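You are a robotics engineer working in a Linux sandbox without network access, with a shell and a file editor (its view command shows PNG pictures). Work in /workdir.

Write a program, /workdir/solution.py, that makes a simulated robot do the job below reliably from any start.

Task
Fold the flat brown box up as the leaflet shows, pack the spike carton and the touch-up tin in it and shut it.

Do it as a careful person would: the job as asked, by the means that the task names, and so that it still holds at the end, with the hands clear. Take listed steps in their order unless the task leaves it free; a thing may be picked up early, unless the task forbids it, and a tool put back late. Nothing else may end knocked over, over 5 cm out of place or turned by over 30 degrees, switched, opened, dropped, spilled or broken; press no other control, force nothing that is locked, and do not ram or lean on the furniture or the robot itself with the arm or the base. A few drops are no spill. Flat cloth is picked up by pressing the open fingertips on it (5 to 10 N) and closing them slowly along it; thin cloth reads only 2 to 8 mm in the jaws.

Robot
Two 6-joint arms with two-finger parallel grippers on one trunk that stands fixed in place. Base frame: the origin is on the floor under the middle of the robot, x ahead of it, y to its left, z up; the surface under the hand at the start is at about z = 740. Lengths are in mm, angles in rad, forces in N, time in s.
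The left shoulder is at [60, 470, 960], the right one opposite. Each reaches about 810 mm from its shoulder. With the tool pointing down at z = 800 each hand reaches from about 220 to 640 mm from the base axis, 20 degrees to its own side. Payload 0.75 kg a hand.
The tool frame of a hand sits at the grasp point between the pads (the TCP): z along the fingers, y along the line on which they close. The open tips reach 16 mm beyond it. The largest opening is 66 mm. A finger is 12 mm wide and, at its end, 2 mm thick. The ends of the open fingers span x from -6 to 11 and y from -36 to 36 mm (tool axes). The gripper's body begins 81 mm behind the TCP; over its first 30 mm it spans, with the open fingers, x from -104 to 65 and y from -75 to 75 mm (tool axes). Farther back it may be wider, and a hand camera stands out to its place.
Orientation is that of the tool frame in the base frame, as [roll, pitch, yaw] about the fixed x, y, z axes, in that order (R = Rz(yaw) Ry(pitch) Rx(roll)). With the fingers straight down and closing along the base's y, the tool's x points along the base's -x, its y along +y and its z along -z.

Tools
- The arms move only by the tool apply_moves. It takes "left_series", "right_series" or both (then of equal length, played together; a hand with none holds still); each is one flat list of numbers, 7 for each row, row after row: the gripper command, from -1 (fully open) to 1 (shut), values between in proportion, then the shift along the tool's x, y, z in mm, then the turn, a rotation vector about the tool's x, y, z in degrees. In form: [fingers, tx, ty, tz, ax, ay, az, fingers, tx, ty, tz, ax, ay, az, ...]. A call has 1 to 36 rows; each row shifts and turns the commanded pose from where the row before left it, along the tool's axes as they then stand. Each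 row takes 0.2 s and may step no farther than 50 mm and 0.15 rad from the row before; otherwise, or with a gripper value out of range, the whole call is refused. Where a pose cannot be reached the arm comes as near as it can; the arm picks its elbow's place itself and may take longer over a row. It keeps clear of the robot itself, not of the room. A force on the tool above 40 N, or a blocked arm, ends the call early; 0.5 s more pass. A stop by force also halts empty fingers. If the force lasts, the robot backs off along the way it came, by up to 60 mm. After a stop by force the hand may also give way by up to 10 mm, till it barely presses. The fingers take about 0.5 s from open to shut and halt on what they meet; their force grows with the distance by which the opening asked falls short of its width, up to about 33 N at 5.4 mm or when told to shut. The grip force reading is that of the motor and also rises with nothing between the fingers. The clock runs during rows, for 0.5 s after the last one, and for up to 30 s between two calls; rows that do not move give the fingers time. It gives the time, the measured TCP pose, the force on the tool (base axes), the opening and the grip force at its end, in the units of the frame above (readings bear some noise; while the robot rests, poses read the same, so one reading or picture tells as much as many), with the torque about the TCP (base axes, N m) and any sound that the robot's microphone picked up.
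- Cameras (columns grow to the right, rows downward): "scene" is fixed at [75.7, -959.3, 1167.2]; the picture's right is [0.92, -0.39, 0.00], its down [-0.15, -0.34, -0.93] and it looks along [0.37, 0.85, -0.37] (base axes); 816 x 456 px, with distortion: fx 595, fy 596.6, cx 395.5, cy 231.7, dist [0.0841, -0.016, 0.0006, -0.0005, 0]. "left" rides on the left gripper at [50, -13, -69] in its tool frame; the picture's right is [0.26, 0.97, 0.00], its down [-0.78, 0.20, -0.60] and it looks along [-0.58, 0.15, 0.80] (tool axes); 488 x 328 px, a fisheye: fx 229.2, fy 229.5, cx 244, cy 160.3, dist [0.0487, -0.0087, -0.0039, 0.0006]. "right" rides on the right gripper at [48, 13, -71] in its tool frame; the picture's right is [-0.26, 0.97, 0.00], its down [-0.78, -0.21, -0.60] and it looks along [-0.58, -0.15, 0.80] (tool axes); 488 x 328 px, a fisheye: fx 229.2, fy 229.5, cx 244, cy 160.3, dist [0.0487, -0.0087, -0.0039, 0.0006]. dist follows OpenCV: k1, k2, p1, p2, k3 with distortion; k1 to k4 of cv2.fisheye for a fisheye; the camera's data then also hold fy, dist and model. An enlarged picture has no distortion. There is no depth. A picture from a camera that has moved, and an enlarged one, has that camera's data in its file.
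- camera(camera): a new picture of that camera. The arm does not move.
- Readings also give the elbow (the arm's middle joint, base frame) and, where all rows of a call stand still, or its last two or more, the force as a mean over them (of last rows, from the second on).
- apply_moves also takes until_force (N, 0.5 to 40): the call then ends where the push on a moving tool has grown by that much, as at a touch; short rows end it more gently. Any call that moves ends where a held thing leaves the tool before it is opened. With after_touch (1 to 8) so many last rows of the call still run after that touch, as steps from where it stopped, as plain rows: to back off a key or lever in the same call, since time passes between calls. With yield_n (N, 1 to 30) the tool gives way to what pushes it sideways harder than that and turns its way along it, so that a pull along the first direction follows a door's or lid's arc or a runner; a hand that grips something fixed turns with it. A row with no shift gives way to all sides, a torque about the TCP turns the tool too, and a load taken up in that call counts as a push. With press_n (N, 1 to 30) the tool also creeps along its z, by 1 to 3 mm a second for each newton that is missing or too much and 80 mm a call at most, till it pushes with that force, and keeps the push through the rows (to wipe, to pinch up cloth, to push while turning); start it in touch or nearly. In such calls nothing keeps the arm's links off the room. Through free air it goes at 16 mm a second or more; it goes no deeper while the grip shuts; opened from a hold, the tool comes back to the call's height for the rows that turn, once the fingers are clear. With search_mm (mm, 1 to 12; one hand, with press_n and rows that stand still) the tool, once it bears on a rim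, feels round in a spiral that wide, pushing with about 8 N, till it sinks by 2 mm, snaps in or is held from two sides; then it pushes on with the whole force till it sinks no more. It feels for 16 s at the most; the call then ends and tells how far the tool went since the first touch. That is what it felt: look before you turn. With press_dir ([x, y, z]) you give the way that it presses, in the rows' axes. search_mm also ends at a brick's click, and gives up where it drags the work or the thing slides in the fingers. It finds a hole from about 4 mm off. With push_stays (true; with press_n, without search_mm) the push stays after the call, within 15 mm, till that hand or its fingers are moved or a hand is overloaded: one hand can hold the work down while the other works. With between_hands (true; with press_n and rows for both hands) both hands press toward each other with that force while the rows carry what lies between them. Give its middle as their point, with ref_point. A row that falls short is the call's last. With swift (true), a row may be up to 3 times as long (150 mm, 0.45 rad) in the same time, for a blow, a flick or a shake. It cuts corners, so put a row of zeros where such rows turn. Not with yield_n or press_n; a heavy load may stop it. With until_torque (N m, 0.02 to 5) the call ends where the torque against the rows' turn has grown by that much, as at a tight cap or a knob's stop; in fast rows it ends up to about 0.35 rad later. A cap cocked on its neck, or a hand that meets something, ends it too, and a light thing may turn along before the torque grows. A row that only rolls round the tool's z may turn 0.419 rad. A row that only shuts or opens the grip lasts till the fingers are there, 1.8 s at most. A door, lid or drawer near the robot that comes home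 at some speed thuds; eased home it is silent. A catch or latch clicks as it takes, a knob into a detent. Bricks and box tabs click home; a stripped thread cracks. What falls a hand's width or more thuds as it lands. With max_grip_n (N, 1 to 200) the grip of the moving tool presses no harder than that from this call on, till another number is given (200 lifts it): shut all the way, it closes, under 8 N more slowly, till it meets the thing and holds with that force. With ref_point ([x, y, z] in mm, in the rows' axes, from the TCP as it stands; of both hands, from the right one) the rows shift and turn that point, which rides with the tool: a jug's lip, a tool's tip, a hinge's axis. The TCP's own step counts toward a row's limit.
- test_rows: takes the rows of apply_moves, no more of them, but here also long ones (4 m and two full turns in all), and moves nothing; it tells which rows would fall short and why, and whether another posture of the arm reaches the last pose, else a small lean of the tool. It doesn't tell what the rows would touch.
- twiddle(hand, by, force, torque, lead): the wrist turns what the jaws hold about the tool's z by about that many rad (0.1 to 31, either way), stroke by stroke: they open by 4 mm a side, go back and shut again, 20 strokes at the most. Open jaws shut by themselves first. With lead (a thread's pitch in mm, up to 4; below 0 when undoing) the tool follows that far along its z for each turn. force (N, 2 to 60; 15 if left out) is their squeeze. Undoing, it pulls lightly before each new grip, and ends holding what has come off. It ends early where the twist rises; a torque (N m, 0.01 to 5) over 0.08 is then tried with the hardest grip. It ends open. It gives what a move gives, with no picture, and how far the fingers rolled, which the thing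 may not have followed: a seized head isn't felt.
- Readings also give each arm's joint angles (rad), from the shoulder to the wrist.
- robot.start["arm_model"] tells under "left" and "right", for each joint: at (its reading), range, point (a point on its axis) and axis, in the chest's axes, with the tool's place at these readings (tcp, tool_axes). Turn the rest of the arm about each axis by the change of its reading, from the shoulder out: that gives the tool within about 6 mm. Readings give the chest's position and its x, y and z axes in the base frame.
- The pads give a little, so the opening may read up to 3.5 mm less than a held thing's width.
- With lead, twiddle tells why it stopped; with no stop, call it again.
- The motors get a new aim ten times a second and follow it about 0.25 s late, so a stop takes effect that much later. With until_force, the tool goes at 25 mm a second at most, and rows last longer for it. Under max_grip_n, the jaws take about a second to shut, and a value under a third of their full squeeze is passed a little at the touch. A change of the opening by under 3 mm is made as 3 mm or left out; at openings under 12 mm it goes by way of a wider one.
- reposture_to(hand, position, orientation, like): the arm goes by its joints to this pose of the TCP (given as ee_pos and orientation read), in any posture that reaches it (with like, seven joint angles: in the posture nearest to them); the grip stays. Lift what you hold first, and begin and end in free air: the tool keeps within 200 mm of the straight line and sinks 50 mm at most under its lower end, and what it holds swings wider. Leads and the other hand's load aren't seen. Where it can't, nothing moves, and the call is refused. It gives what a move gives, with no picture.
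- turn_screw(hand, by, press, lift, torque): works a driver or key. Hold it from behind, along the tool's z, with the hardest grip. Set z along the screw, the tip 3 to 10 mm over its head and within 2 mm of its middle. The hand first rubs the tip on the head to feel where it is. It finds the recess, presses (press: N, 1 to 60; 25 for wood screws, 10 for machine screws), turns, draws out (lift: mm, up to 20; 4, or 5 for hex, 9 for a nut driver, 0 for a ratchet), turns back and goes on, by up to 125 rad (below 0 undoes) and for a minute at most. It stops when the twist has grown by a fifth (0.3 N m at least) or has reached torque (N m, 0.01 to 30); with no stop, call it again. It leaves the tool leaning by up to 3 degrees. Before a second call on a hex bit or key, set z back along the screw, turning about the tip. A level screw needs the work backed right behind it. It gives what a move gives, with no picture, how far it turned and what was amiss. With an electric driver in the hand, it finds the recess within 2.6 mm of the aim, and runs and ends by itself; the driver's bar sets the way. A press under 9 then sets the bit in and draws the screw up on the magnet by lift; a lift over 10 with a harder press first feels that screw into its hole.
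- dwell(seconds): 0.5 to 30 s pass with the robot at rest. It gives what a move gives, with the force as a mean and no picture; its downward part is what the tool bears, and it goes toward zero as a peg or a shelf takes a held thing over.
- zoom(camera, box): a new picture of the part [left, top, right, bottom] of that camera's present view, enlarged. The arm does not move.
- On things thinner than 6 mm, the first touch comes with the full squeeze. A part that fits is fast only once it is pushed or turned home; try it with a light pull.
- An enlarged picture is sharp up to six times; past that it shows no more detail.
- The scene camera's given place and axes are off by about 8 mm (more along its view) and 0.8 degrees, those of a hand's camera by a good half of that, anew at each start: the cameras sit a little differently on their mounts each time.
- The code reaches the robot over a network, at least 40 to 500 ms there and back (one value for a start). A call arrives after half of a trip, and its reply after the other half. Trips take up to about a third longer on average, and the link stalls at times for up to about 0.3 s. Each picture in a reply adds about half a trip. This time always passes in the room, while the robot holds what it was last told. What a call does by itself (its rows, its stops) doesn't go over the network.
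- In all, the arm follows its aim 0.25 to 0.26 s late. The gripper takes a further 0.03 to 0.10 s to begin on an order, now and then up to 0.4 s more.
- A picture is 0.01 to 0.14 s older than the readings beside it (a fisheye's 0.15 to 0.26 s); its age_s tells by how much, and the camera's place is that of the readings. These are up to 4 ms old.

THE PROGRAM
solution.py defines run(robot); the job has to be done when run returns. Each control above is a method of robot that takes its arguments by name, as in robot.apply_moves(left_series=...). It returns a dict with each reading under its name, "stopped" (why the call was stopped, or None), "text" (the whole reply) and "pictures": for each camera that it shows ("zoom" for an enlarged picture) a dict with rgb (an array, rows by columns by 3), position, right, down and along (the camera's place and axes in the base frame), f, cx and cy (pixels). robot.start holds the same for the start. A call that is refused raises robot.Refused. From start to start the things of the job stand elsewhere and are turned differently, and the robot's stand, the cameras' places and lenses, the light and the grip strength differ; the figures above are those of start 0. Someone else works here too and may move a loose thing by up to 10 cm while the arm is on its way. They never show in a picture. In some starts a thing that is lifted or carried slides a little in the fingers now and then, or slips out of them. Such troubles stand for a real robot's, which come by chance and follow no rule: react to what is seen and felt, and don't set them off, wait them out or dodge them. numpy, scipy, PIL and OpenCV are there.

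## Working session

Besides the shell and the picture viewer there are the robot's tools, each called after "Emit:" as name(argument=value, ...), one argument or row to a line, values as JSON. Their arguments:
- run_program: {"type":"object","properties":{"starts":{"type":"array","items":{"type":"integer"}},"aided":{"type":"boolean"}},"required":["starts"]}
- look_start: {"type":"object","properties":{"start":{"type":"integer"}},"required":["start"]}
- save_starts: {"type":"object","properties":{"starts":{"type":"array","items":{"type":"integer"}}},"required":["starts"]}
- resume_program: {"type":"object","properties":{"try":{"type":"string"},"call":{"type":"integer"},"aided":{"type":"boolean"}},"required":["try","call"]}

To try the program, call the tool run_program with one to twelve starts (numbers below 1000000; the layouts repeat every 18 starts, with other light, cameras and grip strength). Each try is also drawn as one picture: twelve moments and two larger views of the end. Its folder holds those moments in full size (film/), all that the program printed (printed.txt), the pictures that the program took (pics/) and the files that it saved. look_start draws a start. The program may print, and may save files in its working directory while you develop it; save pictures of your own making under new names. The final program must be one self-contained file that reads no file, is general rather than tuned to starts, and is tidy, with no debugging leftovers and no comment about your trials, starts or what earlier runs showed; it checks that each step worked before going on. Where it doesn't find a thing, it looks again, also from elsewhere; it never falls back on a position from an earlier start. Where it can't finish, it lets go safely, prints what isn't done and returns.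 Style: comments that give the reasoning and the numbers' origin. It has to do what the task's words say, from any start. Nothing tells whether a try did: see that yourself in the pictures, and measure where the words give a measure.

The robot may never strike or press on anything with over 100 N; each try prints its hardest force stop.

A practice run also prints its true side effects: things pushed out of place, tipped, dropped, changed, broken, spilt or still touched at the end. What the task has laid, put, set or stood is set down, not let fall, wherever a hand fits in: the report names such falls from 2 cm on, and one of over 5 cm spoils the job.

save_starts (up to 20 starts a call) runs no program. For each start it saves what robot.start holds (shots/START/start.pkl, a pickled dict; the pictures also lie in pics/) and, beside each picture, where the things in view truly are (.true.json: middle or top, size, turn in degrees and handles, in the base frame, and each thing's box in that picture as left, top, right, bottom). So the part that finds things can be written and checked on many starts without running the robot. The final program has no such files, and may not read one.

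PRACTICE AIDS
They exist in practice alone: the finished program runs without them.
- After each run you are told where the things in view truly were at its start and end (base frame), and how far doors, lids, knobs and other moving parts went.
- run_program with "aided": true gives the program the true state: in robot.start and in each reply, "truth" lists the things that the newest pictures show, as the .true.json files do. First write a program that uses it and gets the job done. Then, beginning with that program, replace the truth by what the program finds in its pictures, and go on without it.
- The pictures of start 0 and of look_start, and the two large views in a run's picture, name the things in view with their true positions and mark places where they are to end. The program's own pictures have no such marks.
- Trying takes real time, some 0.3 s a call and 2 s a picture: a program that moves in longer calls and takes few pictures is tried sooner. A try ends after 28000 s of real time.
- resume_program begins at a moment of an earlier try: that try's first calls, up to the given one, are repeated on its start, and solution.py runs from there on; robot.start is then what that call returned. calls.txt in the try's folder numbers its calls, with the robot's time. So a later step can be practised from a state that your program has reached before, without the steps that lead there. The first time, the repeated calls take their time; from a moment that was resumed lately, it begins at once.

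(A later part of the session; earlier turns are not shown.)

View /tmp/m.png

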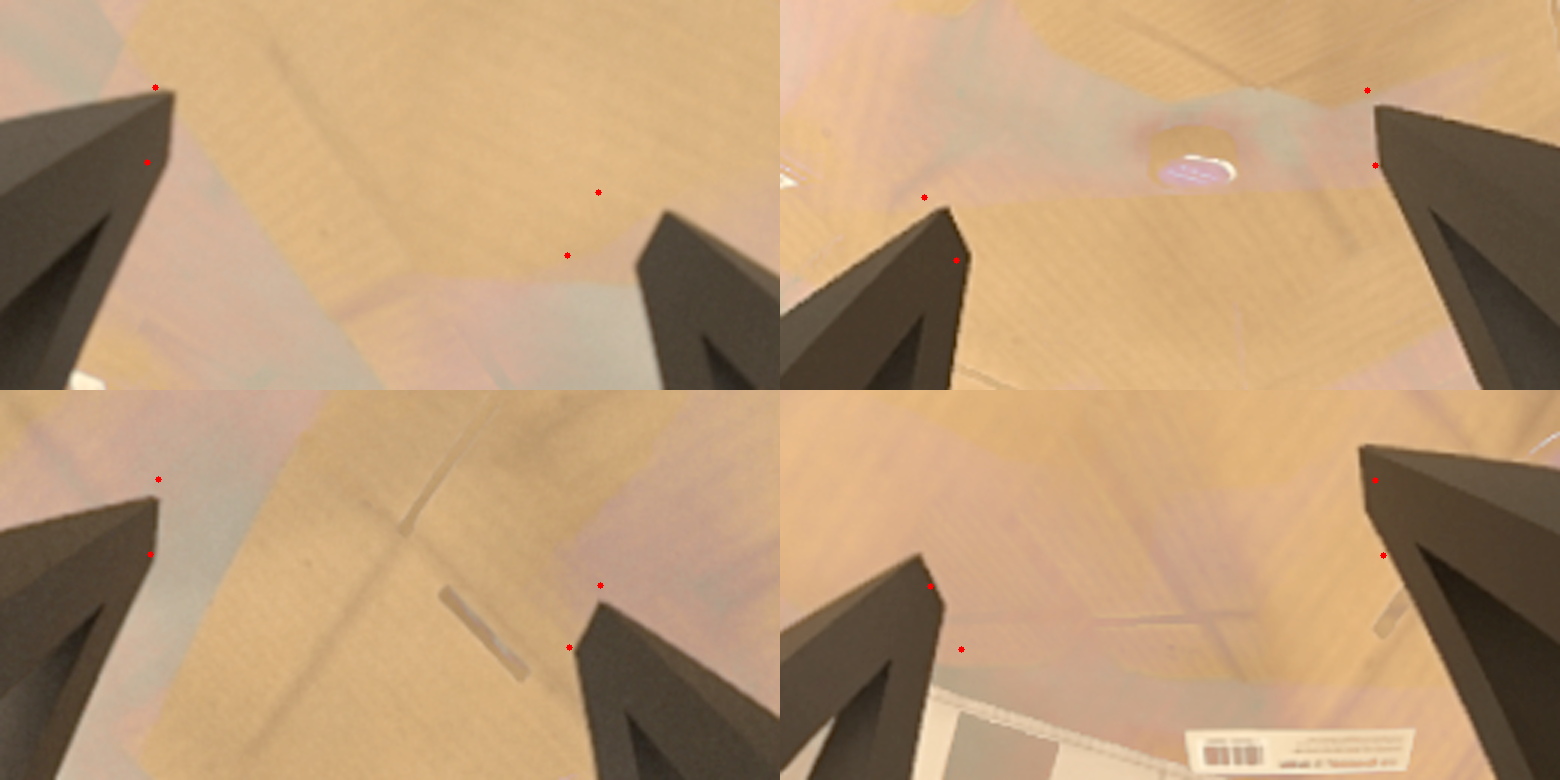

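```bash
cd /workdir; ls; wc -l src/* dev/*
```

```text
__pycache__
dev
pics
runs
shots
solution.py
src
start0
    102 src/a_maths.py
     79 src/b_arm.py
    131 src/c_motion.py
     86 src/d_blank.py
    162 src/e_vision.py
    152 dev/arms.py
    124 dev/arms_old.py
     61 dev/base.py
     34 dev/dry.py
     11 dev/e1.py
     20 dev/e10.py
     51 dev/e11.py
     36 dev/e12.py
     13 dev/e13.py
     42 dev/e14.py
     36 dev/e15.py
     11 dev/e16.py
     15 dev/e17.py
     13 dev/e18.py
     33 dev/e19.py
     21 dev/e2.py
      3 dev/e20.py
     13 dev/e21.py
     15 dev/e22.py
     36 dev/e23.py
     30 dev/e24.py
     31 dev/e25.py
      9 dev/e26.py
     22 dev/e27.py
     42 dev/e28.py
     29 dev/e29.py
     16 dev/e3.py
     29 dev/e30.py
     19 dev/e31.py
     19 dev/e4.py
      7 dev/e5.py
     18 dev/e6.py
     16 dev/e7.py
     22 dev/e8.py
     24 dev/e9.py
     72 dev/geo.py
    277 dev/job.py
    244 dev/job_old.py
      5 dev/last.sh
      6 dev/lib.py
      2 dev/mk.sh
     15 dev/mont.py
      4 dev/off.py
     22 dev/plan.py
     11 dev/rec.py
   1624 dev/s1.pkl
   1616 dev/s2.pkl
   1615 dev/s3.pkl
   1615 dev/s4.pkl
   1617 dev/s5.pkl
   1618 dev/s6.pkl
      2 dev/show.sh
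     18 dev/vlib.py
     20 dev/x1.py
  12036 total
```

```bash
cd /workdir; cat src/a_maths.py src/b_arm.py src/c_motion.py
```

```text
import re

import cv2
import numpy as np
from scipy.spatial.distance import cdist
from scipy.spatial.transform import Rotation

TABLE = 740.0                   # height of the bench top
UP = np.array([0.0, 0.0, 1.0])
HANDS = ('left', 'right')
OTHER = {'left': 'right', 'right': 'left'}


class Trouble(Exception):
    """A step did not go as planned; the hands back off and the job is looked at anew."""


# ---------------------------------------------------------------- poses (4 x 4, mm and degrees)

def unit(v):
    v = np.asarray(v, float)
    return v / np.linalg.norm(v)


def cs(deg):
    return np.cos(np.radians(deg)), np.sin(np.radians(deg))


def cross(a, b):
    return np.array([a[1] * b[2] - a[2] * b[1], a[2] * b[0] - a[0] * b[2], a[0] * b[1] - a[1] * b[0]])


def turned(vector):
    """Rotation matrix of a rotation vector."""
    return cv2.Rodrigues(np.radians(np.asarray(vector, float)))[0]


def rot(axis, deg):
    return turned(unit(axis) * deg)


def rotvec(R):
    return np.degrees(Rotation.from_matrix(R).as_rotvec())


def pose(R, p):
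    T = np.eye(4)
    T[:3, :3], T[:3, 3] = R, p
    return T


def inv(T):
    return pose(T[:3, :3].T, -T[:3, :3].T @ T[:3, 3])


def xf(T, points):
    return np.asarray(points, float) @ T[:3, :3].T + T[:3, 3]


def about(point, R):
    return pose(R, point - R @ point)


def moved(T, shift):
    return pose(T[:3, :3], T[:3, 3] + shift)


def rise(T, height):
    return moved(T, height * UP)


def on_table(x, y, yaw):
    return pose(rot(UP, yaw), [x, y, TABLE])


def yaw_of(T):
    return np.degrees(np.arctan2(T[1, 0], T[0, 0]))


def between(A, B, share):
    R = A[:3, :3] @ turned(share * rotvec(A[:3, :3].T @ B[:3, :3]))
    return pose(R, A[:3, 3] + share * (B[:3, 3] - A[:3, 3]))


def apart(A, B, mm, deg):
    """Distance of two poses in steps of at most mm and deg."""
    turn = np.linalg.norm(rotvec(A[:3, :3].T @ B[:3, :3]))
    return max(np.linalg.norm(A[:3, 3] - B[:3, 3]) / mm, turn / deg)


def frame(z, y):
    """Axes with this z, and y as near as can be to the one given."""
    z = unit(z)
    y = unit(np.asarray(y, float) - z * (z @ y))
    return np.column_stack([cross(y, z), y, z])


def lean(toward, deg):
    """Direction that points down, leaning by deg toward a level direction."""
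    c, s = cs(deg)
    return np.r_[s * unit(toward[:2]), -c]


# ---------------------------------------------------------------- one arm's geometry
# Lengths from the arm model: shoulder to elbow, elbow to wrist, wrist to TCP. The joints are taken as
# waist azimuth, upper arm elevation, elbow bend, forearm roll, wrist pitch and wrist roll.

SHOULDER = {'left': np.array([60.0, 470, 960]), 'right': np.array([60.0, -470, 960])}
UPPER, FORE, HAND = 305.9, 300.0, 200.0
TIP = 16.0                      # the fingertips' reach beyond the TCP
OPEN, SHUT = 66.0, 0.0          # openings of the jaws
STIFFNESS = np.array([60.0, 290, 300, 24, 140, 12])         # N m / rad, measured by pressing on the bench
STICTION = np.array([0.15, 0.8, 0.4, 0.2, 0.3, 0.15])       # degrees that each joint stays behind its command


def bearing(azimuth, elevation):
    return np.array([np.cos(elevation) * np.cos(azimuth), np.cos(elevation) * np.sin(azimuth), np.sin(elevation)])


def span(hand, T):
    """Distance from the shoulder to the wrist."""
    return np.linalg.norm(T[:3, 3] - HAND * T[:3, 2] - SHOULDER[hand])


def joints(hand, T):
    y, z = T[:3, 1], T[:3, 2]
    wrist = T[:3, 3] - HAND * z - SHOULDER[hand]
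    d, azimuth = np.linalg.norm(wrist), np.arctan2(wrist[1], wrist[0])
    up = np.arcsin(wrist[2] / d) + np.arccos(min((d * d + UPPER ** 2 - FORE ** 2) / (2 * d * UPPER), 1))
    bend = np.arccos(min((d * d - UPPER ** 2 - FORE ** 2) / (2 * UPPER * FORE), 1))
    along, aside = bearing(azimuth, up - bend), bearing(azimuth + np.pi / 2, 0)
    above = cross(along, aside)
    pitch, roll = np.arccos(np.clip(z @ along, -1, 1)), np.arctan2(z @ aside, -z @ above)
    axis = np.cos(roll) * aside + np.sin(roll) * above
    return np.degrees([azimuth, up, bend, roll, pitch, np.arctan2(cross(axis, y) @ z, axis @ y)])


def tool_at(hand, q):
    azimuth, up, bend, roll, pitch, spin = np.radians(q)
    along, aside = bearing(azimuth, up - bend), bearing(azimuth + np.pi / 2, 0)
    axis = np.cos(roll) * aside + np.sin(roll) * cross(along, aside)
    z = np.cos(pitch) * along + np.sin(pitch) * cross(axis, along)
    y = np.cos(spin) * axis + np.sin(spin) * cross(z, axis)
    return pose(np.column_stack([cross(y, z), y, z]), SHOULDER[hand] + UPPER * bearing(azimuth, up) + FORE * along + HAND * z)


def tip_of(T):
    return T[:3, 3] + TIP * T[:3, 2]


def yielding(hand, q, force):
    """Degrees by which each joint gives way to a force on the fingertips."""
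    here = tip_of(tool_at(hand, q))
    levers = np.array([tip_of(tool_at(hand, q + 0.01 * e)) - here for e in np.eye(6)]) / np.radians(0.01)
    return np.degrees(levers @ force / 1000 / STIFFNESS)


def give(hand, T, force):
    """How far the soft arm gives way to a force on the fingertips."""
    q = joints(hand, T)
    return np.linalg.norm(tip_of(tool_at(hand, q + 0.01 * yielding(hand, q, force))) - tip_of(tool_at(hand, q))) / 0.01


def ease(hand, T):
    """Roughly the mm left to the arm's limits: full stretch, joint stops and the straight wrist."""
    _, up, _, roll, pitch, spin = joints(hand, T)
    d = span(hand, T)
    return min(595 - d, d - 180, 6 * (up - 11), 2 * (pitch - 18), 2 * (120 - pitch), 2 * (110 - abs(roll)), 2 * (165 - abs(spin)))


def tip_pose(p, z, y):
    """The pose with the middle of the fingertips at p."""
    R = frame(z, y)
    return pose(R, np.asarray(p, float) - TIP * R[:, 2])


def finger_pose(p, z, side, flip, opening=OPEN):
    """The pose with the tip of the finger on that side at p; flip says which way round the hand is."""
    T = tip_pose(p, z, flip * np.asarray(side, float))
    return moved(T, -flip * opening / 2 * T[:3, 1] - 2 * T[:3, 0])


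# ---------------------------------------------------------------- moving both arms

class Arms:
    """Turns poses into rows. The joints are soft and sticky, so each command leads its aim by what
    the joints will lag and by what they will give under the load that the hand is to push with.

    Poses in and out are true ones; `fix` holds the shift and turn from a hand's reading to its true pose."""

    def __init__(self, robot):
        self.robot, self.reply, self.heard = robot, robot.start, ''
        self.fix = {h: np.zeros(6) for h in HANDS}
        self.opening = {h: float(robot.start[h + '_gripper_width']) for h in HANDS}
        self.rest()

    def rest(self):
        """After a stop the robot's commands are where the hands are."""
        self.sent = {h: self.read(h) for h in HANDS}
        self.goal = dict(self.sent)
        self.load = {h: np.zeros(3) for h in HANDS}
        self.drag = {h: np.zeros(6) for h in HANDS}

    def read(self, hand):
        return pose(Rotation.from_euler('xyz', self.reply[hand + '_orientation']).as_matrix(), self.reply[hand + '_ee_pos'])

    def true(self, hand, T):
        return pose(turned(self.fix[hand][3:]) @ T[:3, :3], T[:3, 3] + self.fix[hand][:3])

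    def as_read(self, hand, T):
        return pose(turned(-self.fix[hand][3:]) @ T[:3, :3], T[:3, 3] - self.fix[hand][:3])

    def at(self, hand):
        return self.true(hand, self.read(hand))

    def aim(self, hand):
        return self.true(hand, self.goal[hand])

    def tip(self, hand):
        return tip_of(self.at(hand))

    def width(self, hand):
        return self.reply[hand + '_gripper_width']

    def command(self, hand, load):
        q = joints(hand, self.goal[hand])
        return tool_at(hand, q + STICTION * self.drag[hand] + yielding(hand, q, load))

    def path(self, ways, step, turn, swing):
        """Cuts the ways into rows of (pose, opening); the k-th entries of both hands are reached together."""
        now = {h: (self.goal[h], self.opening[h]) for h in ways}
        rows = []
        for k in range(max(map(len, ways.values()))):
            lines, count = {}, 1
            for h, way in ways.items():
                entry = way[min(k, len(way) - 1)]
                T, opening = entry if isinstance(entry, tuple) else (None, entry) if np.isscalar(entry) else (entry, now[h][1])
                start, end = now[h][0], now[h][0] if T is None else self.as_read(h, T)
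                if swing:
                    ends = joints(h, start), joints(h, end)
                    lines[h] = lambda t, h=h, q=ends: tool_at(h, q[0] + t * (q[1] - q[0]))
                else:
                    lines[h] = lambda t, a=start, b=end: between(a, b, t)
                marks = [lines[h](t) for t in np.linspace(0, 1, 11 if swing else 2)]
                longest = max(apart(a, b, step, turn) for a, b in zip(marks, marks[1:]))
                count = max(count, int(np.ceil((len(marks) - 1) * longest - 1e-6)))
                now[h] = end, opening
            rows += [{h: (lines[h]((i + 1) / count), now[h][1]) for h in ways} for i in range(count)]
        return rows

    def go(self, ways, step=30.0, turn=7.0, hold=0, swing=False, push=None, press=None, along=None, free=False, **options):
        """ways: for each hand a list of poses, openings or (pose, opening), or one of these.

        push: the force that a hand is to exert by the end. press: the robot keeps this force `along` a
        direction by itself. free: the move ends in free air, so what is left of the error is made up
        for in the next move. swing: go by the joints instead of in a straight line."""
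        rows = self.path({h: w if isinstance(w, list) else [w] for h, w in ways.items()}, step, turn, swing)
        want = {h: np.array((push or {}).get(h, self.load[h]), float) for h in ways}
        pressing = {}
        if press:
            pressing = {h: self.goal[h][:3, 2] if along is None else unit(along) for h in ways}
            want = {h: w + (press - w @ pressing[h]) * pressing[h] for h, w in want.items()}
            options['press_n'] = press
            if along is not None:
                options['press_dir'] = (self.sent[next(iter(ways))][:3, :3].T @ unit(along)).tolist()
        commands = []
        for k, row in enumerate(rows + rows[-1:] * hold):
            for h, (T, opening) in row.items():
                if not press:
                    self.drag[h] = np.clip(self.drag[h] + (joints(h, T) - joints(h, self.goal[h])) / 0.3, -1, 1)
                self.goal[h], self.opening[h] = T, opening
                self.load[h] = self.load[h] + (want[h] - self.load[h]) / max(len(rows) - k, 1)
            commands.append({h: (self.command(h, self.load[h]), self.opening[h]) for h in row})
        self.send(commands, pressing, options)
        for h in ways:
            off = self.read(h)[:3, 3] - self.goal[h][:3, 3]
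            if press:
                self.goal[h] = moved(self.goal[h], (off @ pressing[h]) * pressing[h])
                self.sent[h] = self.command(h, self.load[h])
            elif free:
                self.sent[h] = moved(self.sent[h], off)

    def send(self, commands, pressing, options):
        carrying, slips = options.pop('carrying', False), 0
        while commands:
            series, played = {h + '_series': [] for h in commands[0]}, []
            while commands and len(played) < 36:
                parts = int(max(apart(self.sent[h], T, 46, 8.2) for h, (T, _) in commands[0].items())) + 1
                for h, (T, opening) in commands[0].items():
                    T, R = between(self.sent[h], T, 1 / parts), self.sent[h][:3, :3]
                    shift, self.sent[h] = T[:3, 3] - self.sent[h][:3, 3], T
                    if pressing:
                        shift -= (shift @ pressing[h]) * pressing[h]
                    grip = float(np.clip(1 - 2 * opening / OPEN, -1, 1))
                    series[h + '_series'] += [grip, *(R.T @ shift).tolist(), *rotvec(R.T @ T[:3, :3]).tolist()]
                played.append(commands.pop(0) if parts == 1 else commands[0])
            self.reply = self.robot.apply_moves(**series, **options)
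            self.heard += ' '.join(re.findall(r'heard: (.*)', self.reply['text']))
            why = self.reply['stopped'] or ('out of reach' if 'out of reach' in self.reply['text'] else None)
            if not why:
                continue
            row, slips = re.search(r'row (\d+)', why), slips + 1
            if 'left the tool' not in why or carrying or not row or slips > 5:
                self.rest()
                raise Trouble(why)
            # Card that slides out from between the fingers counts as a lost load. Nothing is wrong then,
            # but the stop has taken the push off both hands, so that is put back before going on.
            self.sent = {h: self.read(h) for h in HANDS}
            idle = {h: (self.command(h, 0.85 * self.load[h]), self.opening[h]) for h in HANDS if not pressing}
            commands = played[int(row[1]) - 1:] + commands
            commands = [{**idle, **each} for each in commands[:1] + commands]
```

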